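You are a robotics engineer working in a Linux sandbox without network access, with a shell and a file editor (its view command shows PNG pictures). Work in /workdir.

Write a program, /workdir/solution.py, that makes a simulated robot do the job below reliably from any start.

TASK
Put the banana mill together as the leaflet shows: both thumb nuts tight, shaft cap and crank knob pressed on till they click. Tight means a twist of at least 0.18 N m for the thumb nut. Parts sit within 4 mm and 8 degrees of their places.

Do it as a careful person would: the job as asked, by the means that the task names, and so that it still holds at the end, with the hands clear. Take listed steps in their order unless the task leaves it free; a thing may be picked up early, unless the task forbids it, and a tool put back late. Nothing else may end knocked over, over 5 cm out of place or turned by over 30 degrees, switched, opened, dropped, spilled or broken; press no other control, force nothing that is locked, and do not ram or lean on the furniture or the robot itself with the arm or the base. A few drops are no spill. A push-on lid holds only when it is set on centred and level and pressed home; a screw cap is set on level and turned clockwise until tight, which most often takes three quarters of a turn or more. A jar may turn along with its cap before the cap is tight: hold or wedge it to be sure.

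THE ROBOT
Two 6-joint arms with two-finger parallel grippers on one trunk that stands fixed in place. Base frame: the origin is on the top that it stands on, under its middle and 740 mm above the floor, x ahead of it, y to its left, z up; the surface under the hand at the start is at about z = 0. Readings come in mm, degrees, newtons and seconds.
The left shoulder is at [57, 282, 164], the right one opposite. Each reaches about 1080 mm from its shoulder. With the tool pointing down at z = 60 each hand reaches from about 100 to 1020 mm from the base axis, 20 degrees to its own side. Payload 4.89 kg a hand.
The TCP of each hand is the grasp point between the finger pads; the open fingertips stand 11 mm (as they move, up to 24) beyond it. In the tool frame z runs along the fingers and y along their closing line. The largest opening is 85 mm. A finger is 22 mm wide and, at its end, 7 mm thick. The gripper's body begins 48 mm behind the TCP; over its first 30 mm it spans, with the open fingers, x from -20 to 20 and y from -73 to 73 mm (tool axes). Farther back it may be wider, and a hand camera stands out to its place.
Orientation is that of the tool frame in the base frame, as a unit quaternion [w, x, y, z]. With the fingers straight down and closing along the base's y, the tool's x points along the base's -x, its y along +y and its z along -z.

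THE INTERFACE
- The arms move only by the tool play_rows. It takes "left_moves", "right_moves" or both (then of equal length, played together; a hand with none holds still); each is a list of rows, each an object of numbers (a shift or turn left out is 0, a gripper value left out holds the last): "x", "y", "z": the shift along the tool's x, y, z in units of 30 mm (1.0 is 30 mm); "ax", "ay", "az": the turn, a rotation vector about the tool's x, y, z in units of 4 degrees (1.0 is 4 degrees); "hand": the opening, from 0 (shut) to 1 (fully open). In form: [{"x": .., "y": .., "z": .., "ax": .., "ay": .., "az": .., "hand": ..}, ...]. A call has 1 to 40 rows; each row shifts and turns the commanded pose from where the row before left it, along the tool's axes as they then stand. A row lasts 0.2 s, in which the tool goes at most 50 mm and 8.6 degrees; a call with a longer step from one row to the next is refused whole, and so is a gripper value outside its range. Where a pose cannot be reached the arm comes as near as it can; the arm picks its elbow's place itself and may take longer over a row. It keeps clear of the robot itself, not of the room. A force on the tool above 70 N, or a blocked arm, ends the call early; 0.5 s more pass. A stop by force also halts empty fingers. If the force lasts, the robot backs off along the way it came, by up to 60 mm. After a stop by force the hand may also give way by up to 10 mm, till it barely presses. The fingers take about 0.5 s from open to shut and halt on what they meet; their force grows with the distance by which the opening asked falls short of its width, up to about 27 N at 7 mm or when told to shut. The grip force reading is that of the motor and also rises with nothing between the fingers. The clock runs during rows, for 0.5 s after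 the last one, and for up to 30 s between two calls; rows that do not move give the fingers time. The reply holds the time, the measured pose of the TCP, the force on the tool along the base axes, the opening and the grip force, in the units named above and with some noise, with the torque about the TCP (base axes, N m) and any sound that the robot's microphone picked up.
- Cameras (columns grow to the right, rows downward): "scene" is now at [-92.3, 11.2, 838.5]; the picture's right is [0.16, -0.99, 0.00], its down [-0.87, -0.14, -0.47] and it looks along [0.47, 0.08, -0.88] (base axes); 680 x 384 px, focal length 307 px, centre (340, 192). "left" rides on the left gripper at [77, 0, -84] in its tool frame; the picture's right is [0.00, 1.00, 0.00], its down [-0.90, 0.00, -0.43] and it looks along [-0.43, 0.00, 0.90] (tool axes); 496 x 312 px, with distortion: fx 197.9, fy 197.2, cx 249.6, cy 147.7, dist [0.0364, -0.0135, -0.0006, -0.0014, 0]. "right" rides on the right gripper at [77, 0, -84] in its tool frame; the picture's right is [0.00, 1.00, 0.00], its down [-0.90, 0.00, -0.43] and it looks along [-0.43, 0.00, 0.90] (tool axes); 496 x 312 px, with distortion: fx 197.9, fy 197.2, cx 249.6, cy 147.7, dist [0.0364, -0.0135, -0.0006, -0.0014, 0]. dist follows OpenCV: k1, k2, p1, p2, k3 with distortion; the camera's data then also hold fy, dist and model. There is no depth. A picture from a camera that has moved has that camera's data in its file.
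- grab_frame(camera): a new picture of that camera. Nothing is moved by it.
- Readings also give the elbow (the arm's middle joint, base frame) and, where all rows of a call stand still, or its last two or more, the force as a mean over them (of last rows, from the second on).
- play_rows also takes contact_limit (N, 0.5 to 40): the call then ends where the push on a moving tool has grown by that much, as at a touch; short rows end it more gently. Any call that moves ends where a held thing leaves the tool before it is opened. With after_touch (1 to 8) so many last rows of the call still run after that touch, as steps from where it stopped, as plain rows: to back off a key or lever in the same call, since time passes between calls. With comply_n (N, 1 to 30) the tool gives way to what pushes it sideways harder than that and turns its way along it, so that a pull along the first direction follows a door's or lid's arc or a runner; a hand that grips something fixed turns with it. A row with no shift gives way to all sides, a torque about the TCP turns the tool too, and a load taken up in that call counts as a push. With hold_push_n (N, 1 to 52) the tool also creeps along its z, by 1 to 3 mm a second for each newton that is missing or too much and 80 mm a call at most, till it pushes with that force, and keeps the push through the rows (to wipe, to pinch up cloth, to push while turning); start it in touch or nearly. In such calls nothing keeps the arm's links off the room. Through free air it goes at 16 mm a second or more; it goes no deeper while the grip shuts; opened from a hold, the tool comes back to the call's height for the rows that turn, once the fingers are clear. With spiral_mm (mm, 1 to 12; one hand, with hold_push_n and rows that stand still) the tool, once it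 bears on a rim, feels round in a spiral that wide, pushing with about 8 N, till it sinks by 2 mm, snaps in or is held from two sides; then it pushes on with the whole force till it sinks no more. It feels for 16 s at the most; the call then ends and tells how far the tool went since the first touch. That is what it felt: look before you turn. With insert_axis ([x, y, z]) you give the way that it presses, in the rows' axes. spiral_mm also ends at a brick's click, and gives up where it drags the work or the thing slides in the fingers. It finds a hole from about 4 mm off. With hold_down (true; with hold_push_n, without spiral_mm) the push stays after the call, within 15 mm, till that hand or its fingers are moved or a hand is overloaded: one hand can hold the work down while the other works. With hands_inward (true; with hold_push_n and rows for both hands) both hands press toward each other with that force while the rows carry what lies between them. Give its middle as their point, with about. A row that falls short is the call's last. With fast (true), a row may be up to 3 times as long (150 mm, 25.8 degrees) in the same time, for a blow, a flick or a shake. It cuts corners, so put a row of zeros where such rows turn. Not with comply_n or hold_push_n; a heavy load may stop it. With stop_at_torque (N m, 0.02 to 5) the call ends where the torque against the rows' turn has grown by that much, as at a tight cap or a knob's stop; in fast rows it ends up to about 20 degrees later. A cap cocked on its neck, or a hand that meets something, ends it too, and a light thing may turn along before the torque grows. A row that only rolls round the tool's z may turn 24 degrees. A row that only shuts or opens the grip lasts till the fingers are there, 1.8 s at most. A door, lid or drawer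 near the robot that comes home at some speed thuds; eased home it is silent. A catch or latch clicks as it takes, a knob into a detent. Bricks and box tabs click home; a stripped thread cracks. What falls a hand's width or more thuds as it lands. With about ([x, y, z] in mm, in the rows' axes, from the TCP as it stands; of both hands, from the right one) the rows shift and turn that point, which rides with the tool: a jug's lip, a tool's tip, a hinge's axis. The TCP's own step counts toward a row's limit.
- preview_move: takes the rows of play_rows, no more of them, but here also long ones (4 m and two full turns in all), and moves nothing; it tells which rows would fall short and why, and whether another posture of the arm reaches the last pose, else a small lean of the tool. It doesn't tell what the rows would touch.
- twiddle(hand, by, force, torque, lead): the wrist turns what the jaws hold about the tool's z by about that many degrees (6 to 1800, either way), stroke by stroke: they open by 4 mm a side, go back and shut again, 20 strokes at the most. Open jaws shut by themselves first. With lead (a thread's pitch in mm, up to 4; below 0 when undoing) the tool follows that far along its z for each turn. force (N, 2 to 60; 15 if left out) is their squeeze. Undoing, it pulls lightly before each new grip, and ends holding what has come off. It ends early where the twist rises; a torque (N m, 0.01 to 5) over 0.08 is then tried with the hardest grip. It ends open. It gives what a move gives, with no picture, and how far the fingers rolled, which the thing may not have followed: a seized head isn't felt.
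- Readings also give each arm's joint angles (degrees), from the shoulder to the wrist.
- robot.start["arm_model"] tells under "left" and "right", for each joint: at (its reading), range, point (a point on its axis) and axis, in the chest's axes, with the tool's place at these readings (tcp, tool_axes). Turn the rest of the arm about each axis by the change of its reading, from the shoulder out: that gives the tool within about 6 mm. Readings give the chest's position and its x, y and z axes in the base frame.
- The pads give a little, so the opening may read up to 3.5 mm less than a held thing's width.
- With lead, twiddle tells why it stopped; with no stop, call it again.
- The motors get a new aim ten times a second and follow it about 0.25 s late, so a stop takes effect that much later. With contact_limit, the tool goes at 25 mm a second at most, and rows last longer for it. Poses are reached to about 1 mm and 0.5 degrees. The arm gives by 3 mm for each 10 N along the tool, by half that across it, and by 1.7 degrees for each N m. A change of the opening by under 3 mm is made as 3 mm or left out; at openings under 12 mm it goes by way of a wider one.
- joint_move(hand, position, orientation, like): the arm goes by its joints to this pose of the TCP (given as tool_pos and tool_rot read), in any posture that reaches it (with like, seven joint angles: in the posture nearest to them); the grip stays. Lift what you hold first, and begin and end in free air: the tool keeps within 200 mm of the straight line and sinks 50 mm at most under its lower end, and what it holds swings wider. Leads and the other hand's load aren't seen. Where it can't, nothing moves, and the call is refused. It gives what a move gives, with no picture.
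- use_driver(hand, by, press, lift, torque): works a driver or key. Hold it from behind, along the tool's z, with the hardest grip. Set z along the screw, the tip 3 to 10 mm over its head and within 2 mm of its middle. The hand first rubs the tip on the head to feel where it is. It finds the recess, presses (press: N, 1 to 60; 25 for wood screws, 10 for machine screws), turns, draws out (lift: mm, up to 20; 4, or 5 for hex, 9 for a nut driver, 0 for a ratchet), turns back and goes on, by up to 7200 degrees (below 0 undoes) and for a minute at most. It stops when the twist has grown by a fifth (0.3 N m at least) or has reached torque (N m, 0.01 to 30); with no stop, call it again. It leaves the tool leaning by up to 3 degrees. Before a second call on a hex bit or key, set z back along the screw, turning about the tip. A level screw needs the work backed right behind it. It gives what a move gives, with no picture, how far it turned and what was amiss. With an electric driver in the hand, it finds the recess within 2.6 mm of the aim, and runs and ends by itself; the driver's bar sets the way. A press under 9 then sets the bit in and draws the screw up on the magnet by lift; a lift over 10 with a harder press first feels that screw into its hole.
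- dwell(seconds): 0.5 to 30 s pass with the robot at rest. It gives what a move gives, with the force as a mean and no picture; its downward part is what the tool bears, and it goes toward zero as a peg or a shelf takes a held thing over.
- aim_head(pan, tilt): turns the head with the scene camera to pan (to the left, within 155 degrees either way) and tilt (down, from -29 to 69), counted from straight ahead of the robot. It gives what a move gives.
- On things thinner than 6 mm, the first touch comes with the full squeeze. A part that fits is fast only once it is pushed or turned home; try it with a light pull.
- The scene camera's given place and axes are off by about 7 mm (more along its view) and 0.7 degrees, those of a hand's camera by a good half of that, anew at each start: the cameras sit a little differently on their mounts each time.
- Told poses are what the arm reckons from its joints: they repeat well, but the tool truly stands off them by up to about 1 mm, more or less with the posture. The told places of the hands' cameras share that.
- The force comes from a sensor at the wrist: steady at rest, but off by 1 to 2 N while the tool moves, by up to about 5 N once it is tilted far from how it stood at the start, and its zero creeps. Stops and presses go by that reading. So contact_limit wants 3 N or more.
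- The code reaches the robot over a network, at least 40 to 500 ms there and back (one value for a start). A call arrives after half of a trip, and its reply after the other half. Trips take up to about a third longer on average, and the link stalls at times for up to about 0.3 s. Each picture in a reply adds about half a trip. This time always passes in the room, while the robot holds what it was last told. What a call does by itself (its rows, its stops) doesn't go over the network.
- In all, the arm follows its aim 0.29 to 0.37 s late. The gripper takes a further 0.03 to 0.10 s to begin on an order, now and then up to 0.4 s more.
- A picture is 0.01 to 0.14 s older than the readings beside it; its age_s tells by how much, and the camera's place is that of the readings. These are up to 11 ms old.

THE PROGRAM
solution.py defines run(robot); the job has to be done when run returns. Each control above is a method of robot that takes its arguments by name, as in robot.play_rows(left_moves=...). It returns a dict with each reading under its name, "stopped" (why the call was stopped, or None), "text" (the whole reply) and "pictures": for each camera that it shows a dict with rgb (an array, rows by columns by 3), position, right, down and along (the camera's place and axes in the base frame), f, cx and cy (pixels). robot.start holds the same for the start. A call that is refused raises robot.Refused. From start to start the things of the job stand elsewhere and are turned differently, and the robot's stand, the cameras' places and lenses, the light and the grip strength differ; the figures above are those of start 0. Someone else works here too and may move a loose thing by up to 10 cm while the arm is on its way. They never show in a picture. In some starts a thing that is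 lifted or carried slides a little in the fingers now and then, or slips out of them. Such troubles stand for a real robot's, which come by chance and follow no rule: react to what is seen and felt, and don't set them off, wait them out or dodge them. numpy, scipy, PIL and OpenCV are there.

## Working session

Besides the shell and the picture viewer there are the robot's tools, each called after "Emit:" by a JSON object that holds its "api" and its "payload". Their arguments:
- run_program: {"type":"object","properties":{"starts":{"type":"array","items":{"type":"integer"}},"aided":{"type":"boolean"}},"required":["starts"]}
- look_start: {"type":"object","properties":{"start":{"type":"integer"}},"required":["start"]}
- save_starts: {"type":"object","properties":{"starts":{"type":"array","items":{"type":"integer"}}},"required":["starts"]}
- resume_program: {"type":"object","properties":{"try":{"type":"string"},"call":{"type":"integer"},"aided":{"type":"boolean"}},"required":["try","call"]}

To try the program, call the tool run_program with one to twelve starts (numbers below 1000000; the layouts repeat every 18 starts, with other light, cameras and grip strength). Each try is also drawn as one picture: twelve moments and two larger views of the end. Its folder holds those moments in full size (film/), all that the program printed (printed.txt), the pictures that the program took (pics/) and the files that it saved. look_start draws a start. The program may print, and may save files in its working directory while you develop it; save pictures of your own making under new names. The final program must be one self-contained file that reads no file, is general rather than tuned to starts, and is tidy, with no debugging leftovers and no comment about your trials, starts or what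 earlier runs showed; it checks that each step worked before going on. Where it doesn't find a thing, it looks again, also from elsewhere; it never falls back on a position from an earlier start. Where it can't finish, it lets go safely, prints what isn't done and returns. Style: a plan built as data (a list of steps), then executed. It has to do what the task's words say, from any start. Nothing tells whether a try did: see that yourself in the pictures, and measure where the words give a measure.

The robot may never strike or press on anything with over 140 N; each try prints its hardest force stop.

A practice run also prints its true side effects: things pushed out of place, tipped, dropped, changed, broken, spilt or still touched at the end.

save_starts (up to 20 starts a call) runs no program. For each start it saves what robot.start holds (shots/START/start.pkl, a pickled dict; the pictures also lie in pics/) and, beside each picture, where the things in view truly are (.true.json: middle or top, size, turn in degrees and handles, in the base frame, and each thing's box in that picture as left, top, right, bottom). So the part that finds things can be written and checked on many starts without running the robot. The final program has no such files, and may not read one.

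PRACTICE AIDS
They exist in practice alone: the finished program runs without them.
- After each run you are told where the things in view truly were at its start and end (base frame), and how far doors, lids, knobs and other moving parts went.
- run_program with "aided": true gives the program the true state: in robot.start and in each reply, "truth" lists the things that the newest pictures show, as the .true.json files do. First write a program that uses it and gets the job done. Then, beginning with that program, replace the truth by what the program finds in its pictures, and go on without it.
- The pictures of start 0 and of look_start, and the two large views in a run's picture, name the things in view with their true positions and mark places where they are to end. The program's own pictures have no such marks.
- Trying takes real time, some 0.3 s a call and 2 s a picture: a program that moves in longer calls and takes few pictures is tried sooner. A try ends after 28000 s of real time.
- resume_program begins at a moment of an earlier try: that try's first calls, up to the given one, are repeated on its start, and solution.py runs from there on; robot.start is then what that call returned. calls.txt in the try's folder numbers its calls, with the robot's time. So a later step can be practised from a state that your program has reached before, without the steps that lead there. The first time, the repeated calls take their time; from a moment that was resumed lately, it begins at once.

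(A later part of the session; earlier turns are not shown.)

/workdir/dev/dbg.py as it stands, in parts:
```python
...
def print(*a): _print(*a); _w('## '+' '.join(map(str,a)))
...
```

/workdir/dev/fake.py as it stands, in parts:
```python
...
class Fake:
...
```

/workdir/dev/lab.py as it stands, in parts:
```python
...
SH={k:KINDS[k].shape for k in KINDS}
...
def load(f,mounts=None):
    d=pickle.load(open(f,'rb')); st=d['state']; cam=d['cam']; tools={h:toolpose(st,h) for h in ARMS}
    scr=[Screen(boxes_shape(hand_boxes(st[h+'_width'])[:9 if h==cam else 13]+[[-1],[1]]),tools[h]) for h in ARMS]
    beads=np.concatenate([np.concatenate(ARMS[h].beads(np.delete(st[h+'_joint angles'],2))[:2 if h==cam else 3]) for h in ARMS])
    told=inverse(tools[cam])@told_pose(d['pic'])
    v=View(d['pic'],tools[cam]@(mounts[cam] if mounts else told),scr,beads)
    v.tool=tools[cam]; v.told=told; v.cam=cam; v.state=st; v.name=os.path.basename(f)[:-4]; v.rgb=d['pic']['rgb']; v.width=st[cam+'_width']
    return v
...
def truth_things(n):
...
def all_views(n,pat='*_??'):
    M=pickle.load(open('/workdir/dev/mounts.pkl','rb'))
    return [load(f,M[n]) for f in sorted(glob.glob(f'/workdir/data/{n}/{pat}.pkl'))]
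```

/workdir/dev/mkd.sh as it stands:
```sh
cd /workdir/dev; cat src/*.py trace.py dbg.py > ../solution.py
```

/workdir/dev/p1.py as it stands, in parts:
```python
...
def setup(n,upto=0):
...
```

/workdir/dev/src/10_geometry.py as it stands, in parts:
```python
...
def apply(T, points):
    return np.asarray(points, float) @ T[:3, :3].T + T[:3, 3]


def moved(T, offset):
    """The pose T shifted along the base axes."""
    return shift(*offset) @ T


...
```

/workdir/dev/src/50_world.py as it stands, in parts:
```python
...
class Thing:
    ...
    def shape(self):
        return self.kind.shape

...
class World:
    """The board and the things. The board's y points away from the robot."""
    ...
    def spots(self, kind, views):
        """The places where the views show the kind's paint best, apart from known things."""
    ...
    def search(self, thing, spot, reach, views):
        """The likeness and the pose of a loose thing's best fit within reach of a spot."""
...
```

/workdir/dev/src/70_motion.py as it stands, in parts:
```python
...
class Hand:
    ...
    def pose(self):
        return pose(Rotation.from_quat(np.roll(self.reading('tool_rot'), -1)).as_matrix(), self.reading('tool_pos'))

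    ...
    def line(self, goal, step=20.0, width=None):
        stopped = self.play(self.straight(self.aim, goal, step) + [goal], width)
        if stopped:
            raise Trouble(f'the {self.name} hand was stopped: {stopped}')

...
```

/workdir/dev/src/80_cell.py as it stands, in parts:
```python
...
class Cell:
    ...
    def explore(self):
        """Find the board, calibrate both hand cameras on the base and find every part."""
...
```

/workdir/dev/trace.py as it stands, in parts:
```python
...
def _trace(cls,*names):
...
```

```bash
cd /workdir/dev; cat fake.py trace.py dbg.py p1.py rep.py ed.py lab.py; cat o1.txt o2.txt; ls /workdir /workdir/*/ | head -80
```

```text
exec(open('/workdir/dev/lab.py').read())
COL=dict(green=(70,120,80),cream=(205,195,165),steel=(120,122,128),yellow=(215,175,30),brass=(170,145,70),red=(170,45,35),black=(28,28,30),wood=(175,130,85),table=(110,108,112),white=(190,190,190))
class Fake:
    class Refused(Exception): pass
    def __init__(s,n):
        s.start=pickle.load(open(f'/workdir/shots/{n}/start.pkl','rb')); s.arms={h:Arm(h,s.start) for h in ('left','right')}; s.r=dict(s.start); s.t=0
        s.th=[[KINDS[k],T.copy()] for k,T in pickle.load(open(f'/workdir/dev/found{n}.pkl','rb'))]
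        b=[T for k,T,t in truth_things(n) if k=='base'][0]; s.board=moved(b,-b[2,3]*Z); s.th[0][1]=levelled(b)
        s.T={h:toolpose(s.start,h) for h in s.arms}; s.w={h:85. for h in s.arms}; s.held={h:None for h in s.arms}
        s.mount=pickle.load(open('/workdir/dev/mounts.pkl','rb'))[n]; s.told={h:inverse(s.T[h])@told_pose(s.start['pictures'][h]) for h in s.arms}
        s.pics=0; s.rng=np.random.default_rng(0); s.pressed=set(); s.mingap=99
    def reply(s,**k):
        for h in s.arms:
            j=s.arms[h].solve(s.T[h])
            if j is None: print('FAKE unreachable',h,s.T[h][:3,3])
            else: s.r[h+'_joint angles']=np.insert(j,2,0)
            s.r[h+'_tool_pos']=s.T[h][:3,3].copy(); s.r[h+'_tool_rot']=np.roll(Rotation.from_matrix(s.T[h][:3,:3]).as_quat(),1); s.r[h+'_width']=s.w[h]
        s.t+=0.8
        return {**{a:b for a,b in s.r.items() if a!='pictures'},'stopped':None,'time_s':s.t,'text':'',**k}
    def support(s,t):
        k,T=t; M=s.th[0][1]; p=apply(inverse(M),T[:3,3])
        for st in PLAN:
            if st.kind==k.name and np.hypot(*(p[:2]-st.seat[:2]))<3:
                low=min(p[2],apply(inverse(M),apply(T,k.shape.corners))[:,2].min()) if k.reversible else p[2]
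                return low-st.seat[2]-st.proud
        c=apply(T,k.shape.corners); return (c[:,2]-16).min()
    def grip(s,h,w):
        if s.held[h] is not None:
            if w>s.w[h]: t=s.held[h][0]; t[1]=moved(t[1],-s.support(t)*Z); s.held[h]=None; s.w[h]=w
            return
        if w<s.w[h]:
            for t in s.th[1:]:
                p=apply(inverse(s.T[h])@t[1],np.concatenate([t[0].shape.skin,t[0].shape.edges[:,0]])); tip=fingertip(t[0].pinches[0].width)
                p=p[(abs(p[:,0])<(11 if t[0].name!='hopper' else 4))&(p[:,2]<tip)&(p[:,2]>tip-37)&(abs(p[:,1])<s.w[h]/2)]
                if len(p)>3 and np.ptp(p[:,1])>w:
                    t[1]=moved(t[1],-s.T[h][:3,1]*(p[:,1].max()+p[:,1].min())/2); s.held[h]=(t,inverse(s.T[h])@t[1]); s.w[h]=np.ptp(p[:,1])-1; return
        s.w[h]=w
    def top(s,h):
        tip=apply(s.T[h],fingertip(s.w[h])*Z)
        for t in s.th:
            if t[0].name in('cap','knob') and s.w[h]<2:
                q=apply(t[1],t[0].shape.corners[:,2].max()*Z)
                if np.hypot(*(q-tip)[:2])<6 and tip[2]<q[2]+0.01: return t,q[2]-tip[2]
        return None,0
    def play_rows(s,**k):
        for h in s.arms:
            for r in k.get(h+'_moves',[]):
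                d=np.array([r['x'],r['y'],r['z']])*30; a=4*np.array([r['ax'],r['ay'],r['az']])
                if np.linalg.norm(d)>50 or np.linalg.norm(a)>8.6: raise s.Refused('step too long')
                s.T[h]=s.T[h]@shift(*d)@spin(a); s.t+=0.2
                if s.held[h]: s.held[h][0][1]=s.T[h]@s.held[h][1]
                if 'hand' in r: s.grip(h,r['hand']*85)
                for t in s.th:
                    if s.held[h] and t is s.held[h][0] or np.linalg.norm(t[1][:3,3]-s.T[h][:3,3])>250: continue
                    g=box_gap(apply(inverse(s.T[h])@t[1],t[0].shape.cloud),hand_boxes(s.w[h]+2))
                    if g<0 and not(s.w[h]<2 and t[0].name in('cap','knob')): print(f'FAKE hand {h} hits {t[0].name} {g:.1f}')
                if 'contact_limit' in k:
                    deep=-s.support(s.held[h][0]) if s.held[h] else s.top(h)[1]
                    if deep>0:
                        s.T[h]=moved(s.T[h],deep*Z)
                        if s.held[h]: s.held[h][0][1]=s.T[h]@s.held[h][1]
                        return s.reply(stopped='contact')
                if k.get('hold_push_n',0)>=18:
                    t=s.top(h)[0]
                    if t and id(t) not in s.pressed: s.pressed.add(id(t)); t[1]=moved(t[1],-2*Z); return s.reply(heard='snap')
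        return s.reply()
    def twiddle(s,hand,**k):
        t=min((t for t in s.th if t[0].name=='nut'),key=lambda t:np.linalg.norm(t[1][:3,3]-s.T[hand][:3,3])); s.t+=40
        left=t[1][2,3]-156; d=min(left,5); t[1]=moved(t[1],-d*Z); s.T[hand]=moved(s.T[hand],-d*Z)
        return s.reply(stopped='the twist at the wrist rose to the torque asked for' if left<=5 else None)
    def aim_head(s,**k): return s.reply()
    def dwell(s,**k): return s.reply()
    def grab_frame(s,camera):
        s.pics+=1; s.t+=0.5; pic=dict(s.start['pictures'][camera])
        if camera!='scene':
            told=s.T[camera]@s.told[camera]; pic.update(position=told[:3,3],right=told[:3,0],down=told[:3,1],along=told[:3,2]); C=s.T[camera]@s.mount[camera]
        else: C=told_pose(pic)
        v=View(dict(pic,rgb=pic['rgb']),C,[],np.zeros((0,4))); H,W=pic['rgb'].shape[:2]; im=np.zeros((H*2,W*2,3),np.uint8); im[:]=COL['table']
        def draw(tri,paints):
            n=unit(np.cross(tri[:,1]-tri[:,0],tri[:,2]-tri[:,0])); c=tri.mean(1); ok=(((v.eye-c)*n).sum(1)>0)&(apply(inverse(C),tri)[...,2].min(1)>8)
            px=((v.project(tri)+0.5)*2-0.5)*16; sh=0.7+0.4*n@unit((0.3,0.4,0.8)); far=np.linalg.norm(tri-v.eye,axis=2).max(1)
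            for i in np.flatnonzero(ok)[np.argsort(-far[ok])]: cv2.fillConvexPoly(im,px[i].astype(np.int32),[min(255,float(x*sh[i])) for x in COL[paints[i]]],8,4)
        def sub(tri,paints,size):
            while 1:
                L=np.linalg.norm(tri-np.roll(tri,-1,1),axis=2); big=L.max(1)>size
                if not big.any(): return tri,paints
                t=tri[big]; i=L[big].argmax(1); a,b,c=(t[np.arange(len(t)),(i+j)%3] for j in range(3)); m=(a+b)/2
                tri=np.concatenate([tri[~big],np.stack([a,m,c],1),np.stack([m,b,c],1)]); paints=np.concatenate([paints[~big],paints[big],paints[big]])
        def mesh(sh,size,_={}):
            if not hasattr(sh,'fine'): sh.fine=sub(sh.triangles,sh.paints,size)
            return sh.fine
        for sh in (BOARD,LEAFLET): t,p=mesh(sh,40); draw(apply(s.board,t),p)
        items=[(FITTINGS,s.board)]+[(k.shape,T) for k,T in s.th]
        for h in s.arms:
            items.append((boxes_shape(hand_boxes(s.w[h])[[0,1,2,4,5,6]]),s.T[h])); st=strips_shape(s.w[h]); st.paints[:]='white'; items.append((st,s.T[h]@shift(0.05)))
        ms=[(mesh(sh,12),T) for sh,T in items[:-4]]+[((sh.triangles,sh.paints),T) for sh,T in items[-4:]]
        draw(np.concatenate([apply(T,m[0]) for m,T in ms[:-4]]),np.concatenate([m[1] for m,T in ms[:-4]]))
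        for m,T in ms[-4:]: draw(apply(T,m[0]),m[1])
        im=cv2.GaussianBlur(cv2.resize(im,(W,H),interpolation=cv2.INTER_AREA),(0,0),0.5)+s.rng.normal(0,1.5,(H,W,3))
        pic['rgb']=np.clip(im,0,255).astype(np.uint8); cv2.imwrite(f'/tmp/fake{s.n}_{s.pics:03d}.png',pic['rgb'][:,:,::-1])
        return {'pictures':{camera:pic},'stopped':None}
if __name__=='__main__':
    exec(open('/workdir/dev/trace.py').read())
    for n in map(int,sys.argv[1:]):
        F=Fake(n); F.n=n; t0=time.time(); print('=== start',n); run(F); print('sim',round(F.t),'cpu',round(time.time()-t0),'pics',F.pics)
import time as _time, os as _os
_depth=[0]
def _short(a):
    if isinstance(a,Thing): return a.kind.name
    if isinstance(a,Hand): return a.name
    if isinstance(a,Step): return a.kind
    if isinstance(a,Move): return f'{a.hand.name}/w{a.pinch.width}/c{a.cost:.1f}/tilt{angle_between((a.start@inverse(a.grip))[:3,2],-Z):.0f}>{angle_between((a.goal@inverse(a.grip))[:3,2],-Z):.0f}'
    if isinstance(a,np.ndarray) and a.shape==(4,4): return '(%.1f %.1f %.1f|t%.0f h%.0f)'%(*a[:3,3],angle_between(a[:3,2],Z),heading(a[:3,0]))
    if isinstance(a,(float,np.floating)): return f'{a:.2f}'
    if isinstance(a,(bool,np.bool_,int,str)) or a is None: return str(a)
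    if isinstance(a,tuple): return '['+' '.join(map(_short,a))+']'
    if isinstance(a,list): return f'#{len(a)}'
    return '.'
_out=[print]
def _trace(cls,*names):
    for name in names:
        def make(f,name):
            def g(self,*a,**k):
                t0=_time.process_time(); _depth[0]+=1; r='!'
                try: r=f(self,*a,**k); return r
                finally:
                    _depth[0]-=1; _out[0](' '*_depth[0]+f'{name}({" ".join(map(_short,a))}) -> {_short(r)} {_time.process_time()-t0:.1f}s')
            return g
        setattr(cls,name,make(getattr(cls,name),name))
if _os.environ.get('TRACE','1')=='1':
    _trace(Cell,'explore','seek','examine','plan','pick','lay_down','take_aim','lower','is_seated','screw','press')
    _trace(World,'find','search_over_seat','sight_mill'); _trace(Cell,'sight_play','plan_lay_down')


import pickle as _pickle, traceback as _tb
_tf=open('trace.txt','w'); _lf=open('log.pkl','wb')
def _w(s): _tf.write(s+'\n'); _tf.flush()
_out[0]=_w
_print=print
def print(*a): _print(*a); _w('## '+' '.join(map(str,a)))
class _Logged:
    def __init__(s,r):
        s.r=r; s.start=r.start; s.Refused=r.Refused; s.n=0; _pickle.dump(('start',{},dict(r.start)),_lf)
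    def __getattr__(s,name):
        f=getattr(s.r,name)
        def g(**k):
            s.n+=1
            try: rep=f(**k)
            except s.Refused as e:
                _pickle.dump((name,k,str(e)),_lf); _w(f'      @{s.n} {name} REFUSED {e}'); raise
            _pickle.dump((name,k,dict(rep)),_lf); _lf.flush()
            if name=='grab_frame': _w(f'      @{s.n} pic {k["camera"]}'); return rep
            h=k.get('hand') or ('left' if 'left_moves' in k else 'right')
            opt={a:(len(b) if a.endswith('moves') else b) for a,b in k.items() if a not in('hand','insert_axis')}
            r3=lambda v:'[%.1f %.1f %.1f]'%tuple(v)
            _w(f'      @{s.n} t{rep["time_s"]:.0f} {name[:4]} '+' '.join(f'{a[:7]}={b}' for a,b in opt.items())+f' p{r3(rep[h+"_tool_pos"])} F{r3(rep[h+"_force"])} w{rep[h+"_width"]:.1f}'+''.join(f' {a[0]}:{str(rep[a]).replace("stopped in ","").replace("the force on the tool changed","dF")[:90]}' for a in ('stopped','heard','strokes') if rep.get(a)))
            return rep
        return g
_run=run
def run(robot):
    try: _run(_Logged(robot))
    except Exception: _w(_tb.format_exc()); raise
_look=Hand.look
def _look2(self):
    v=_look(self); W=self.cell.world
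    _pickle.dump(('snap',{},dict(n=self.cell.robot.n,hand=self.name,mounts={h:H.mount for h,H in self.cell.hands.items()},board=W.board,things=[(t.kind.name,t.pose,t.seat,t.lost) for t in W.things],load={h:(W.things.index(H.load),H.grip,H.load.kind.pinches.index(H.pinch)) for h,H in self.cell.hands.items() if H.load})),_lf); _lf.flush()
    return v
Hand.look=_look2
exec(open('fake.py').read().split("if __name__")[0])
def setup(n,upto=0):
    F=Fake(n); F.n=n; c=Cell(F)
    for h,H in c.hands.items(): F.T[h]=H.rest
    c.readings.update(F.reply())
    for H in c.hands.values(): H.aim=H.pose; H.mount=F.mount[H.name]
    W=c.world=World(F.board,[(0,0)]+[h.arm.foot[:2] for h in c.hands.values()]); c.explored=True
    left=list(F.th)
    for t in W.things:
        e=next(e for e in left if e[0] is t.kind); left=[x for x in left if x is not e]; t.pose=e[1].copy(); t.true=e
    for st in PLAN[:upto]:
        t=next(t for t in W.things if t.kind.name==st.kind and t.seat is None); t.seat=shift(*st.seat); t.pose=W.base.pose@t.seat; t.true[1]=t.pose.copy()
    return F,c,W
if __name__=='__main__':
    F,c,W=setup(8,11); t=[t for t in W.things if t.kind.name=='knob'][0]; room=W.room(t)
    print(inverse(W.base.pose)@t.pose)
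    H=c.hands['right']; obs=H.obstacles(True); R=[]
    for cost,p,g in grips(t.kind):
        for S in t.kind.symmetries():
            T=t.pose@S@inverse(g); tilt=angle_between(T[:3,2],-Z)
            if tilt<62:
                b=hand_boxes(p.width+8); R.append((room.box_gap(T,b),least_gap(room,T,Z,p.width),least_gap(room,T,-T[:3,2],p.width+8),tilt,heading(T[:3,2]),cost,np.argmin([room.box_gap(T,b[i:i+1]) for i in range(len(b))]),*[all(h.can_stand(U,room,h.obstacles(True)) for U in (T, T @ shift(z=-90), moved(T, 110 * Z))) for h in c.hands.values()]))
    R=np.array(R); print(R[np.argsort(-R[:,:3].min(1))][:8])
exec(open('/workdir/dev/lab.py').read())
def readlog(run):
    f=open(glob.glob(f'/workdir/runs/{run}*/log.pkl')[0] if not os.path.exists(f'/workdir/runs/{run}/log.pkl') else f'/workdir/runs/{run}/log.pkl','rb'); L=[]
    try:
        while 1: L.append(pickle.load(f))
    except Exception: pass
    return L
class Log:
    class Refused(Exception): pass
    def __init__(s,run):
        L=readlog(run); s.calls=[e for e in L if e[0]!='snap']; s.snaps={e[2]['n']:e[2] for e in L if e[0]=='snap'}; s.start=s.calls[0][2]
    def truth(s,n):
        """newest truth of each thing as of call n"""
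        return s.calls[n][2].get('truth')
    def cell(s,n):
        """the cell as it was at picture n, the hand and the view"""
        c=Cell(s); sn=s.snaps[n]
        for e in s.calls[:n]:
            if isinstance(e[2],dict) and e[0]!='grab_frame': c.readings.update(e[2])
        W=c.world=World(sn['board'],[(0,0)]+[h.arm.foot[:2] for h in c.hands.values()]); c.explored=True
        for t,(k,T,seat,lost) in zip(W.things,sn['things']): t.pose,t.seat,t.lost=T,seat,lost
        for h,H in c.hands.items():
            H.mount=sn['mounts'][h]; H.aim=H.pose
            if h in sn['load']: i,H.grip,p=sn['load'][h]; H.load=W.things[i]; H.pinch=H.load.kind.pinches[p]
        H=c.hands[sn['hand']]; pic=s.calls[n][2]['pictures'][H.name]
        v=View(pic,H.pose@H.mount,*c.robot_outline(H)); v.rgb=pic['rgb']; v.name=str(n)
        return c,H,v
def named(W,k): return [t for t in W.things if t.kind.name==k]
def ps(T): return '(%.1f %.1f %.1f|t%.1f h%.0f)'%(*T[:3,3],angle_between(T[:3,2],Z),heading(T[:3,0]))
import re
def aims(run):
    """picture numbers at which take_aim began"""
    out=[]; pics=[]
    for l in open(f'/workdir/runs/{run}/trace.txt'):
        m=re.search(r'@(\d+) pic',l)
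        if m: pics.append(int(m.group(1)))
        if l.startswith(' mill_likeness'): first=pics[-1]
        if l.startswith('take_aim'): out.append((first,[p for p in pics if p>first]))
    return out
def true_mid(L,n,kind,near):
    c=[t for t in L.truth(n) or [] if KIND.get(t['name'])==kind]
    if not c: return None
    return min(c,key=lambda t:np.linalg.norm(t['centre']-near))
def mid_of(t,T): return apply(T,[6.5,0,37] if t.kind.name=='paddle' else [0,0,77] if t.kind.name=='base' else t.shape.middle)
def checks(run):
    out=[]; pics=[]
    for l in open(f'/workdir/runs/{run}/trace.txt'):
        m=re.search(r'@(\d+) pic',l)
        if m: pics.append(int(m.group(1)))
        if l.startswith('mill_likeness'): first=pics[-1]
        if l.startswith('seated?'): out.append([p for p in pics if p>=first])
    return out
def sub(p,*pairs):
    p='/workdir/dev/src/'+p; s=open(p).read()
    for a,b in zip(pairs[::2],pairs[1::2]):
        assert s.count(a)==1,(p,a,s.count(a)); s=s.replace(a,b)
    open(p,'w').write(s)
def cut(p,a,b,new):
    p='/workdir/dev/src/'+p; s=open(p).read(); i=s.index(a); j=s.index(b,i) if b else len(s); open(p,'w').write(s[:i]+new+s[j:])
import pickle,glob,os,sys,json,time
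for f in sorted(glob.glob('/workdir/dev/src/*.py')): exec(compile(open(f).read(),f,'exec'))
np.set_printoptions(precision=2,suppress=True,linewidth=170)
KIND={'yellow catch cup':'cup','mill hopper':'hopper','sieve plate':'sieve','masher paddle':'paddle','spacer sleeve':'sleeve','bridge bar':'bridge','mill crank':'crank','thumb nut':'nut','shaft cap':'cap','crank knob':'knob','mill base':'base'}
SH={k:KINDS[k].shape for k in KINDS}
START0=pickle.load(open('/workdir/shots/0/start.pkl','rb'))
ARMS={h:Arm(h,START0) for h in ('left','right')}
def toolpose(st,h): return pose(Rotation.from_quat(np.roll(st[h+'_tool_rot'],-1)).as_matrix(),st[h+'_tool_pos'])
def load(f,mounts=None):
    d=pickle.load(open(f,'rb')); st=d['state']; cam=d['cam']; tools={h:toolpose(st,h) for h in ARMS}
    scr=[Screen(boxes_shape(hand_boxes(st[h+'_width'])[:9 if h==cam else 13]+[[-1],[1]]),tools[h]) for h in ARMS]
    beads=np.concatenate([np.concatenate(ARMS[h].beads(np.delete(st[h+'_joint angles'],2))[:2 if h==cam else 3]) for h in ARMS])
    told=inverse(tools[cam])@told_pose(d['pic'])
    v=View(d['pic'],tools[cam]@(mounts[cam] if mounts else told),scr,beads)
    v.tool=tools[cam]; v.told=told; v.cam=cam; v.state=st; v.name=os.path.basename(f)[:-4]; v.rgb=d['pic']['rgb']; v.width=st[cam+'_width']
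    return v
def truths(n):
    tr={}
    for f in glob.glob(f'/workdir/data/{n}/*.pkl'):
        d=pickle.load(open(f,'rb')); d=d.get('state',d)
        for t in d.get('truth') or []: tr[(t['name'],tuple(np.round(np.array(t['centre'])/12)) if t['name'] in('thumb nut','spacer sleeve') else 0)]=t
    return list(tr.values())
def overlay(v,items,size=300,margin=10,box=None,gam=0.8,col=(255,0,255)):
    pts=[v.project(apply(T,visible_edges(s,T,v,sc[0] if sc else ())[0])) for s,T,*sc in items]
    pts=np.concatenate(pts) if pts else np.zeros((0,2))
    if box is None:
        q=np.concatenate([v.project(apply(T,s.corners)) for s,T,*_ in items]); q=np.clip(q,0,v.size)
        c=(q.min(0)+q.max(0))/2; h=(q.max(0)-q.min(0)).max()/2+margin
    else: c,h=np.array(box[:2]),box[2]
    k=size/(2*h); M=np.array([[k,0,size/2-k*c[0]],[0,k,size/2-k*c[1]]])
    im=cv2.warpAffine((255*(v.rgb[:,:,::-1]/255.)**gam).astype(np.uint8),M,(size,size),flags=cv2.INTER_CUBIC)
    for p in pts@M[:,:2].T+M[:,2]:
        if np.abs(p).max()<5000: cv2.circle(im,(int(p[0]*16),int(p[1]*16)),13,col,-1,cv2.LINE_AA,4)
    cv2.putText(im,getattr(v,'name',''),(4,14),0,0.5,(0,255,255),1)
    return im
def sheet(ims,cols,out='/workdir/pics/m.png'):
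    ims=list(ims)
    while len(ims)%cols: ims.append(ims[0]*0)
    cv2.imwrite(out,np.vstack([np.hstack(ims[i:i+cols]) for i in range(0,len(ims),cols)]))
def truth_things(n):
    out=[]
    for t in truths(n):
        if t['name'] not in KIND: continue
        k=KIND[t['name']]; sh=SH[k]; R=turn(Z,t['yaw']); mid=sh.middle.copy()
        if k=='knob': R=turn(Z,t['yaw']+90)@turn(Y,t['tilt'])
        if k=='base': mid[2]=77
        if k=='paddle': mid=np.array([6.5,0,37])
        out.append((k,shift(*t['centre'])@R@shift(*-mid),t))
    return out
def all_views(n,pat='*_??'):
    M=pickle.load(open('/workdir/dev/mounts.pkl','rb'))
    return [load(f,M[n]) for f in sorted(glob.glob(f'/workdir/data/{n}/{pat}.pkl'))]
cup    0.0 0.58/0 0.59/5 0.53/30 m0.58
hopper 0.0 0.49/0 0.50/5 0.26/29 a0.07/3 m0.51
sieve  0.0 0.29/-1 0.28/4 0.23/18 a0.18/-2 m0.56
paddle 0.0 0.27/0 0.27/5 0.12/17 a-0.00/-0 m0.47
sleeve 0.0 0.48/-0 0.49/5 0.27/26 a0.01/4 m0.58
sleeve 0.0 0.57/-0 0.57/5 0.37/25 a0.00/24 m0.54
bridge 0.0 0.65/-2 0.65/3 0.44/26 a0.09/15 m0.39
nut    8 0.57/7 0.57/12 0.22/22 a0.04/24 m0.45
nut    0 0.51/-0 0.50/5 0.22/25 m0.50
nut    8 0.64/7 0.64/12 0.19/20 a0.06/20 m0.48
nut    0 0.56/-1 0.56/5 0.25/24 m0.50
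crank  0.0 0.44/0 0.44/5 0.28/20 a0.09/-2 m0.52
cap    1.5 0.53/1 0.53/6 0.20/23 a0.10/0 m0.39
cap    0 0.54/0 0.54/5 0.17/22 m0.45
knob   1.5 0.57/1 0.58/6 0.21/5 a0.11/22 m0.53
knob   0 0.60/1 0.61/6 0.25/24 m0.48
cup    0.0 0.65/-0 0.65/5 0.62/30 m0.66
hopper 0.0 0.52/-0 0.52/5 0.37/31 a0.06/6 m0.54
sieve  0.0 0.34/-0 0.34/5 0.23/18 a0.16/-1 m0.57
paddle 0.0 0.28/0 0.28/5 0.18/17 a0.01/15 m0.51
sleeve 0.0 0.45/-1 0.46/4 0.35/25 a0.01/15 m0.53
sleeve 0.0 0.49/0 0.49/5 0.32/25 a0.09/21 m0.55
bridge 0.0 0.65/0 0.65/5 0.43/30 a0.02/18 m0.57
nut    8 0.48/7 0.48/12 0.18/24 a0.09/3 m0.55
nut    0 0.56/-0 0.56/5 0.24/24 m0.52
nut    8 0.57/7 0.57/12 0.20/19 a0.11/17 m0.61
nut    0 0.50/-0 0.50/5 0.25/24 m0.52
crank  0.0 0.34/1 0.34/6 0.13/23 a0.10/2 m0.50
cap    1.5 0.62/1 0.62/6 0.23/23 a0.09/17 m0.50
cap    0 0.60/0 0.59/5 0.27/23 m0.48
knob   1.5 0.62/1 0.62/6 0.19/24 a0.06/21 m0.50
knob   0 0.60/0 0.60/5 0.25/26 m0.54
cup    0.0 0.65/-0 0.65/5 0.41/-6 m0.63
hopper 0.0 0.61/1 0.61/6 0.38/31 a0.06/3 m0.60
sieve  0.0 0.35/-1 0.35/4 0.28/1 a0.20/-1 m0.61
paddle 0.0 0.33/0 0.33/5 0.16/19 a-0.01/12 m0.51
sleeve 0.0 0.31/0 0.31/5 0.24/25 a0.04/11 m0.53
sleeve 0.0 0.51/0 0.51/5 0.37/25 a0.06/25 m0.49
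bridge 0.0 0.62/1 0.62/6 0.27/28 a0.09/14 m0.55
nut    8 0.51/7 0.51/12 0.21/21 a0.12/-2 m0.52
nut    0 0.49/-0 0.49/5 0.22/24 m0.49
nut    8 0.56/7 0.55/12 0.22/20 a0.12/26 m0.60
nut    0 0.50/-1 0.50/4 0.33/19 m0.56
crank  0.0 0.33/-0 0.32/5 0.17/11 a0.14/3 m0.49
cap    1.5 0.57/1 0.57/6 0.27/23 a0.09/19 m0.46
cap    0 0.55/0 0.55/5 0.29/23 m0.47
knob   1.5 0.55/-0 0.55/5 0.23/27 a0.05/2 m0.51
knob   0 0.58/0 0.58/5 0.27/21 m0.50
cup    0.0 0.56/0 0.56/5 0.35/27 m0.53
hopper 0.0 0.50/0 0.50/5 0.33/31 a0.05/20 m0.53
sieve  0.0 0.23/-0 0.24/5 0.22/9 a0.19/-2 m0.51
paddle 0.0 0.28/0 0.28/5 0.17/18 a-0.01/18 m0.46
sleeve 0.0 0.35/0 0.36/6 0.28/26 a0.03/10 m0.45
sleeve 0.0 0.48/-0 0.48/5 0.34/26 a0.01/18 m0.52
bridge 0.0 0.60/-0 0.60/5 0.39/27 a0.09/1 m0.48
nut    8 0.58/7 0.58/12 0.07/19 a0.11/4 m0.52
nut    0 0.58/-0 0.58/5 0.27/25 m0.49
nut    8 0.49/7 0.49/12 0.18/25 a0.06/15 m0.57
nut    0 0.47/-0 0.48/5 0.25/24 m0.50
crank  0.0 0.31/1 0.31/6 0.18/10 a0.13/3 m0.46
cap    1.5 0.52/1 0.52/6 0.22/24 a0.06/20 m0.48
cap    0 0.52/-0 0.52/5 0.22/22 m0.44
knob   1.5 0.57/1 0.57/6 0.21/27 a0.05/20 m0.45
knob   0 0.54/0 0.54/5 0.22/26 m0.47
/workdir:
all_truth.txt
data
dev
pics
runs
shots
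solution.py
start0

/workdir/data/:
0
1
10
11
12
13
14
15
16
17
2
3
4
5
6
7
8
9

/workdir/dev/:
aided.py
c4.py
c5.py
c6.py
calib0.py
calib1.py
calib2.py
calib3.py
col.pkl
col.py
col2.py
d1.py
d2.py
dbg.py
e1.py
e2.py
e3.py
e4.py
e5.py
e6.py
e7.py
e8.py
e9.py
ed.py
err0.pkl
err1.pkl
err2.pkl
explib.py
f0.txt
f8.txt
fake.py
found0.pkl
found1.pkl
found10.pkl
found11.pkl
found12.pkl
found13.pkl
found14.pkl
found15.pkl
found16.pkl
found17.pkl
found2.pkl
found3.pkl
found4.pkl
found5.pkl
found6.pkl
found7.pkl
found8.pkl
found9.pkl
```

```bash
cd /workdir/dev; export OMP_NUM_THREADS=1 OPENBLAS_NUM_THREADS=1; (TRACE=0 timeout 560 python fake.py 8 > /tmp/fk8.txt 2>&1 &) ; TRACE=0 timeout 560 python fake.py 2 > /tmp/fk2.txt 2>&1; sleep 20; cat /tmp/fk2.txt /tmp/fk8.txt | uniq -c | cut -c1-200 | head -80
```

```text
      1 === start 2
      1 cup into the ring: done
      1 hopper over the posts: done
      1 sieve into the hopper: done
      1 paddle onto the pin: done
      1 left sleeve: done
      3 FAKE hand left hits crank -3.3
      1 right sleeve: the fingers did not close on the sleeve as they should
      1 FAKE hand left hits crank -3.3
      1 right sleeve: the sleeve is not where it was
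      1 right sleeve: the right hand has no free way
      1 right sleeve: done
      1 bridge over the posts: done
      1 left thumb nut: done
      1 right thumb nut: done
      1 crank onto the shaft: the crank is not where it was
      1 crank onto the shaft: the crank has moved
      8 crank onto the shaft: there is no way to take hold of the crank
      1 Giving up: too many attempts. Not done: crank onto the shaft, shaft cap, crank knob.
      1 sim 894 cpu 272 pics 128
      1 === start 8
      1 cup into the ring: the left hand has no free way
      1 cup into the ring: done
      1 hopper over the posts: done
      1 sieve into the hopper: done
      1 paddle onto the pin: done
      1 left sleeve: done
      1 right sleeve: done
      1 bridge over the posts: done
      1 left thumb nut: done
      1 right thumb nut: done
      1 crank onto the shaft: done
      1 shaft cap: done
      1 crank knob: done
      1 sim 956 cpu 216 pics 118
```

```bash
cd /workdir/dev; export OMP_NUM_THREADS=1 OPENBLAS_NUM_THREADS=1; grep -n -A22 "start 2\b\|^2\b" /workdir/all_truth.txt | head -40; cat > /tmp/q.py <<'E'
exec(open('/workdir/dev/p1.py').read().split("if __name__=='__main__':\n    F,c")[0])
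F,c,W=setup(2,4)
for t in W.things: print(t.kind.name, t.pose[:3,3], t.pose[:3,2], t.pose[:3,0])
E
python /tmp/q.py
```

```text
base [375. 120.  16.] [0. 0. 1.] [ 0. -1.  0.]
hopper [375.  120.   76.3] [0. 0. 1.] [ 0. -1.  0.]
bridge [259.58 119.54  26.1 ] [ 0.02 -0.01  1.  ] [0.   1.   0.01]
cup [375.  120.   31.8] [0. 0. 1.] [ 0. -1.  0.]
sieve [375.  120.  103.3] [0. 0. 1.] [ 0. -1.  0.]
paddle [375.  120.  106.3] [0. 0. 1.] [ 0. -1.  0.]
sleeve [ 417.24 -242.69   15.85] [-0.01  0.    1.  ] [ 0.99 -0.17  0.01]
sleeve [ 526.34 -259.48   15.61] [-0.01  0.    1.  ] [0.99 0.13 0.01]
crank [193.73 191.27  11.84] [-0.88  0.47  0.01] [-0.47 -0.88 -0.11]
knob [ 153.   -120.64    9.26] [0.79 0.61 0.07] [ 0.05  0.04 -1.  ]
nut [ 509.6  -196.58   16.09] [-0.  0.  1.] [1. 0. 0.]
nut [ 333.62 -158.33   15.89] [-0.  0.  1.] [1. 0. 0.]
cap [489.06 -93.74  30.58] [ 0. -0. -1.] [ 0.19 -0.98  0.  ]
```

Emit:
{"api": "look_start", "payload": {"start": 2}}

```text
time_s: 0.0
left_tool_pos: [598.4, 311.4, 293.0]
left_tool_rot: [0.0, 0.0, 1.0, -0.001]
left_force: [0.0, 0.0, 0.0]
left_moment: [0.0, 0.0, 0.0]
left_width: 85.0
left_gripper_force: 0.0
left_joint angles: [-2.8, 5.9, 0.0, 91.6, 97.6, 89.9, -2.8]
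left_elbow: [104.1, 414.9, 587.1]
right_tool_pos: [468.2, -80.0, 366.2]
right_tool_rot: [0.001, 0.0, 1.0, 0.0]
right_force: [0.0, 0.0, 0.0]
right_moment: [0.0, 0.0, 0.0]
right_width: 85.0
right_gripper_force: 0.0
right_joint angles: [25.2, 3.0, 0.0, 84.1, 87.2, 90.0, 25.1]
right_elbow: [77.0, -404.1, 587.9]
chest position: [0.2, 0.0, 164.0]
chest axes: [[1.0, 0.0, 0.0], [0.0, 1.0, 0.0], [0.0, 0.0, 1.0]]
head pan, tilt: [6.3, 62.7]
pictures: runs/017_start2/pics/000_scene.png, runs/017_start2/pics/000_right.png, runs/017_start2/pics/000_left.png
```

View /workdir/runs/017_start2/pics/000_scene.png

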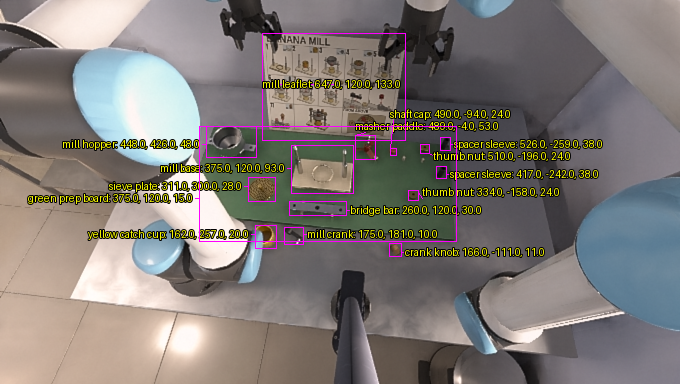

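```bash
cd /workdir/dev; head -c 2500 /workdir/all_truth.txt; ls /workdir/runs
```

```text
--- 0 [487.3, 277.9, 304.6] [551.8, -103.2, 272.3] [9.4, 61.7] [-0.1, -0.2, 164.1] [-92.3  11.2 838.5] 306.7
   yellow catch cup   [175.0, 304.0, 20.0] [56.0, 56.0, 40.0] 131.0 0 [0.0, 40.0] 
   mill hopper        [443.0, 382.0, 48.0] [162.0, 91.0, 64.0] -109.0 0 [16.0, 80.0] 
   sieve plate        [292.0, 480.0, 28.0] [83.0, 83.0, 24.0] 73.0 0 [16.0, 40.0] 
   masher paddle      [492.0, 14.0, 53.0] [65.0, 75.0, 74.0] -93.0 0 [16.0, 90.0] 
   spacer sleeve      [522.0, -147.0, 38.0] [18.0, 18.0, 43.0] 131.0 0 [16.0, 59.0] 
   spacer sleeve      [410.0, -200.0, 38.0] [18.0, 18.0, 43.0] -175.0 0 [16.0, 59.0] 
   bridge bar         [260.0, 120.0, 30.0] [164.0, 26.0, 8.0] -90.0 0 [26.0, 34.0] 
   mill crank         [195.0, 77.0, 12.0] [58.0, 25.0, 24.0] -84.0 0 [0.0, 24.0] 
   thumb nut          [386.0, -259.0, 24.0] [27.0, 27.0, 15.0] -164.0 0 [16.0, 31.0] 
   thumb nut          [363.0, -212.0, 24.0] [27.0, 27.0, 15.0] -112.0 0 [16.0, 31.0] 
   shaft cap          [497.0, 80.0, 24.0] [19.0, 19.0, 16.0] -16.0 0 [16.0, 32.0] 
   crank knob         [315.0, -10.0, 27.0] [23.0, 23.0, 32.0] 113.0 87 [15.0, 39.0] 
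   mill leaflet       [647.0, 120.0, 133.0] [420.0, 193.0, 265.0] -90.0 0 [0.0, 265.0] 
   mill base          [375.0, 120.0, 93.0] [180.0, 100.0, 154.0] -90.0 0 [16.0, 170.0] 
   green prep board   [375.0, 120.0, 15.0] [800.0, 330.0, 30.0] -90.0 0 [0.0, 30.0] 
--- 1 [616.8, 89.4, 286.3] [613.0, -468.3, 305.5] [-12.4, 56.0] [0.2, 0.0, 164.2] [-86.2 -16.3 845.7] 260.1
   yellow catch cup   [161.0, 90.0, 20.0] [56.0, 56.0, 40.0] 167.0 0 [0.0, 40.0] 
   mill hopper        [417.0, 340.0, 48.0] [162.0, 91.0, 64.0] 68.0 0 [16.0, 80.0] 
   sieve plate        [250.0, 279.0, 28.0] [83.0, 83.0, 24.0] 21.0 0 [16.0, 40.0] 
   masher paddle      [418.0, -132.0, 53.0] [65.0, 75.0, 74.0] -33.0 0 [16.0, 90.0] 
   spacer sleeve      [415.0, -217.0, 38.0] [18.0, 18.0, 43.0] -122.0 0 [16.0, 59.0] 
   spacer sleeve      [527.0, -339.0, 38.0] [18.0, 18.0, 43.0] 172.0 0 [16.0, 59.0] 
   bridge bar         [260.0, 20.0, 30.0] [164.0, 26.0, 8.0] -90.0 0 [26.0, 34.0] 
   mill crank         [289.0, -211.0, 28.0] [58.0, 25.0, 24.0] 30.0 0 [16.0, 40.0] 
   thumb nut          [340.0, -330.0, 24.0] [27.0, 27.0, 15.0] 128.0 0 [16.0, 31.0] 
   thumb nut          [472.0, -396.0, 13.0] [27.0, 27.0, 15.0] 2.0 90 [-3.0, 30.0] 
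   crank knob         [217.0, -206.0, 27.0] [23.0, 23.0, 32.0] 14.0 87 [15.0, 39.0] 
   mill leaflet       [647.0, 20.0, 133.0] [420.0, 193.0, 265.0] -90.0 0 [0.0, 265.0002_start8
003_start8
004_start0
005_start0
006_start0
007_start0
008_start0
009_start0
010_start0
011_start0
012_start0
013_start1
013_start2
013_start3
013_start4
013_start5
013_start6
013_start7
013_start8
013_start9
014_start10
014_start11
014_start12
014_start13
014_start14
014_start15
014_start16
014_start17
014_start18
014_start22
015_start10
015_start12
015_start12r
015_start5
015_start5r
016_start0
016_start10
016_start12
016_start5
017_start2
```

```bash
cd /workdir/dev; export OMP_NUM_THREADS=1 OPENBLAS_NUM_THREADS=1; cat > /tmp/q.py <<'E'
exec(open('/workdir/dev/fake.py').read().split("if __name__")[0])
exec(open('/workdir/dev/trace.py').read())
_trace(World,'search')
F=Fake(2); F.n=2; c=Cell(F); c.explore()
E
python /tmp/q.py 2>&1 | cut -c1-200
```

```text
  search(base . 65.45 #4) -> [0.58 (376.2 120.6 15.9|t3 h92)] 1.5s
 find(base #4) -> (376.2 120.6 15.9|t3 h92) 1.6s
  search(hopper . 44.98 #16) -> [1.09 (448.2 425.5 14.9|t1 h85)] 9.9s
 find(hopper #16) -> (448.2 425.5 14.9|t1 h85) 10.1s
  search(bridge . 45.40 #16) -> [0.85 (259.8 119.4 26.3|t1 h90)] 1.1s
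 find(bridge #16) -> (259.8 119.4 26.3|t1 h90) 1.3s
  search(cup . 23.49 #16) -> [1.09 (161.3 256.9 0.9|t0 h-1)] 0.9s
 find(cup #16) -> (161.3 256.9 0.9|t0 h-1) 1.1s
  search(sieve . 27.35 #16) -> [1.05 (311.3 300.4 16.0|t0 h1)] 0.1s
 find(sieve #16) -> (311.3 300.4 16.0|t0 h1) 0.3s
  search(paddle . 33.60 #16) -> [0.87 (489.6 -11.1 16.1|t0 h96)] 3.6s
 find(paddle #16) -> (489.6 -11.1 16.1|t0 h96) 3.7s
  search(sleeve . 18.43 #16) -> [0.55 (193.0 203.8 9.7|t90 h-110)] 1.9s
 find(sleeve #16) -> (193.0 203.8 9.7|t90 h-110) 2.1s
  search(sleeve . 18.43 #16) -> [0.92 (417.1 -242.5 15.9|t0 h-1)] 0.5s
 find(sleeve #16) -> (417.1 -242.5 15.9|t0 h-1) 0.7s
  search(crank . 22.51 #16) -> [0.42 (522.2 -263.3 27.3|t90 h115)] 9.6s
  search(crank . 22.51 #16) -> [0.58 (631.1 -382.1 15.4|t167 h140)] 1.7s
 find(crank #16) -> (631.1 -382.1 15.4|t167 h140) 11.5s
  search(knob . 16.47 #16) -> [0.90 (153.0 -120.6 9.5|t86 h37)] 0.6s
 find(knob #16) -> (153.0 -120.6 9.5|t86 h37) 0.7s
  search(nut . 14.89 #16) -> [1.00 (333.7 -158.1 15.9|t0 h-0)] 0.5s
 find(nut #16) -> (333.7 -158.1 15.9|t0 h-0) 0.6s
  search(nut . 14.89 #16) -> [0.95 (509.6 -196.5 16.1|t0 h-0)] 0.5s
 find(nut #16) -> (509.6 -196.5 16.1|t0 h-0) 0.6s
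  search(cap . 13.59 #16) -> [0.98 (489.0 -93.5 31.0|t180 h-81)] 0.5s
 find(cap #16) -> (489.0 -93.5 31.0|t180 h-81) 0.7s
explore() -> None 38.6s
```

```bash
cd /workdir/dev; export OMP_NUM_THREADS=1 OPENBLAS_NUM_THREADS=1; cat d1.py; ls /workdir/data/2 | head -50; bash mkd.sh; python -c "
import ast;ast.parse(open('/workdir/solution.py').read())"
```

```text
exec(open('lab.py').read())
ORDER='base hopper bridge cup sieve paddle crank sleeve sleeve nut nut knob cap'.split()
for n in map(int,sys.argv[1:]):
    th=truth_things(n); b=[T for k,T,t in th if k=='base'][0]; V=all_views(n)
    W=World(moved(b,-16*Z),[KINDS[k] for k in ORDER],np.array([(0,0),(60,420),(60,-420)])); ims=[]; print('\nstart',n,end=': ')
    for t in W.things:
        t0=time.time(); k=t.kind.name; res=[]
        for sp in W.spots(t.kind,V,8):
            res.append(W.search(t,sp,8+0.45*t.shape.radius,V))
            if res[-1][0]>0.55: break
        if not res: print(k,'none'); continue
        sc,T=max(res,key=lambda r:r[0]); t.pose=T
        e=min(((np.linalg.norm((U-T)@[*(t.shape.middle*([0,0,1] if k=='paddle' else 1)),1]),angle_between(U[:3,2],T[:3,2]),x['tilt']) for j,U,x in th if j==k),key=lambda e:e[0])
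        o=sorted([r[0] for r in res]+[0,0])[::-1]; print(f'{k[:3]} {sc:.2f}/{o[1]:.2f}'+(f' <<{np.array(e).round(0)}' if e[0]>3 or abs(angle_between(T[:3,2],Z)-e[2])>6 else ''),end=' | ')
        v=best_views(V,t.middle,t.shape.radius,W.screens(t))[0]; ims.append(overlay(v,[(t.shape,T,W.screens(t))],240))
    pickle.dump([(t.kind.name,t.pose) for t in W.things],open(f'found{n}.pkl','wb'))
    sheet(ims,7,f'/workdir/pics/d{n}.png')
cal_l0.pkl
cal_l1.pkl
cal_l2.pkl
cal_l3.pkl
cal_l4.pkl
cal_r0.pkl
cal_r1.pkl
cal_r2.pkl
cal_r3.pkl
cal_r4.pkl
calls.txt
film
film.png
pics
printed.txt
solution.py
start.pkl
sur_l0.pkl
sur_l1.pkl
sur_l2.pkl
sur_l3.pkl
sur_r0.pkl
sur_r1.pkl
sur_r2.pkl
sur_r3.pkl
```

```bash
cd /workdir/dev; export OMP_NUM_THREADS=1 OPENBLAS_NUM_THREADS=1; cat > d3.py <<'E'
exec(open('/workdir/dev/lab.py').read())
for n in map(int,sys.argv[1:]):
    th=pickle.load(open(f'found{n}.pkl','rb')); b=[T for k,T,t in truth_things(n) if k=='base'][0]; V=all_views(n)
    W=World(moved(b,-b[2,3]*Z),np.array([(0,0),(57,282),(57,-282)])); left=list(th); line=[]
    for t in W.things:
        k=t.kind.name
        if k not in('base','hopper','bridge') and not (t is not W.things[0] and W.things[W.things.index(t)-1].kind is t.kind):
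            out=[]
            for sp in W.spots(t.kind,V)[:6]:
                sc,T=W.search(t,sp,8+0.45*t.shape.radius,V)
                if T is None: continue
                m=apply(T,t.shape.middle); d,j=min((np.linalg.norm(apply(U,SH[j].middle)-m),j) for j,U in th)
                out.append(f'{sc:.2f}'+('*' if j==k and d<8 else f'({j[:3]})' if d<35 else ''))
            line.append(k[:3]+' '+' '.join(out))
        e=next(e for e in left if e[0]==k); left=[x for x in left if x is not e]; t.pose=e[1]
    print(n,' | '.join(line),flush=True)
E
nohup python d3.py 0 1 2 3 4 5 6 7 8 > /tmp/d3a.txt 2>&1 &
nohup python d3.py 9 10 11 12 13 14 15 16 17 > /tmp/d3b.txt 2>&1 &
sleep 1
```

```text
(no output)
```

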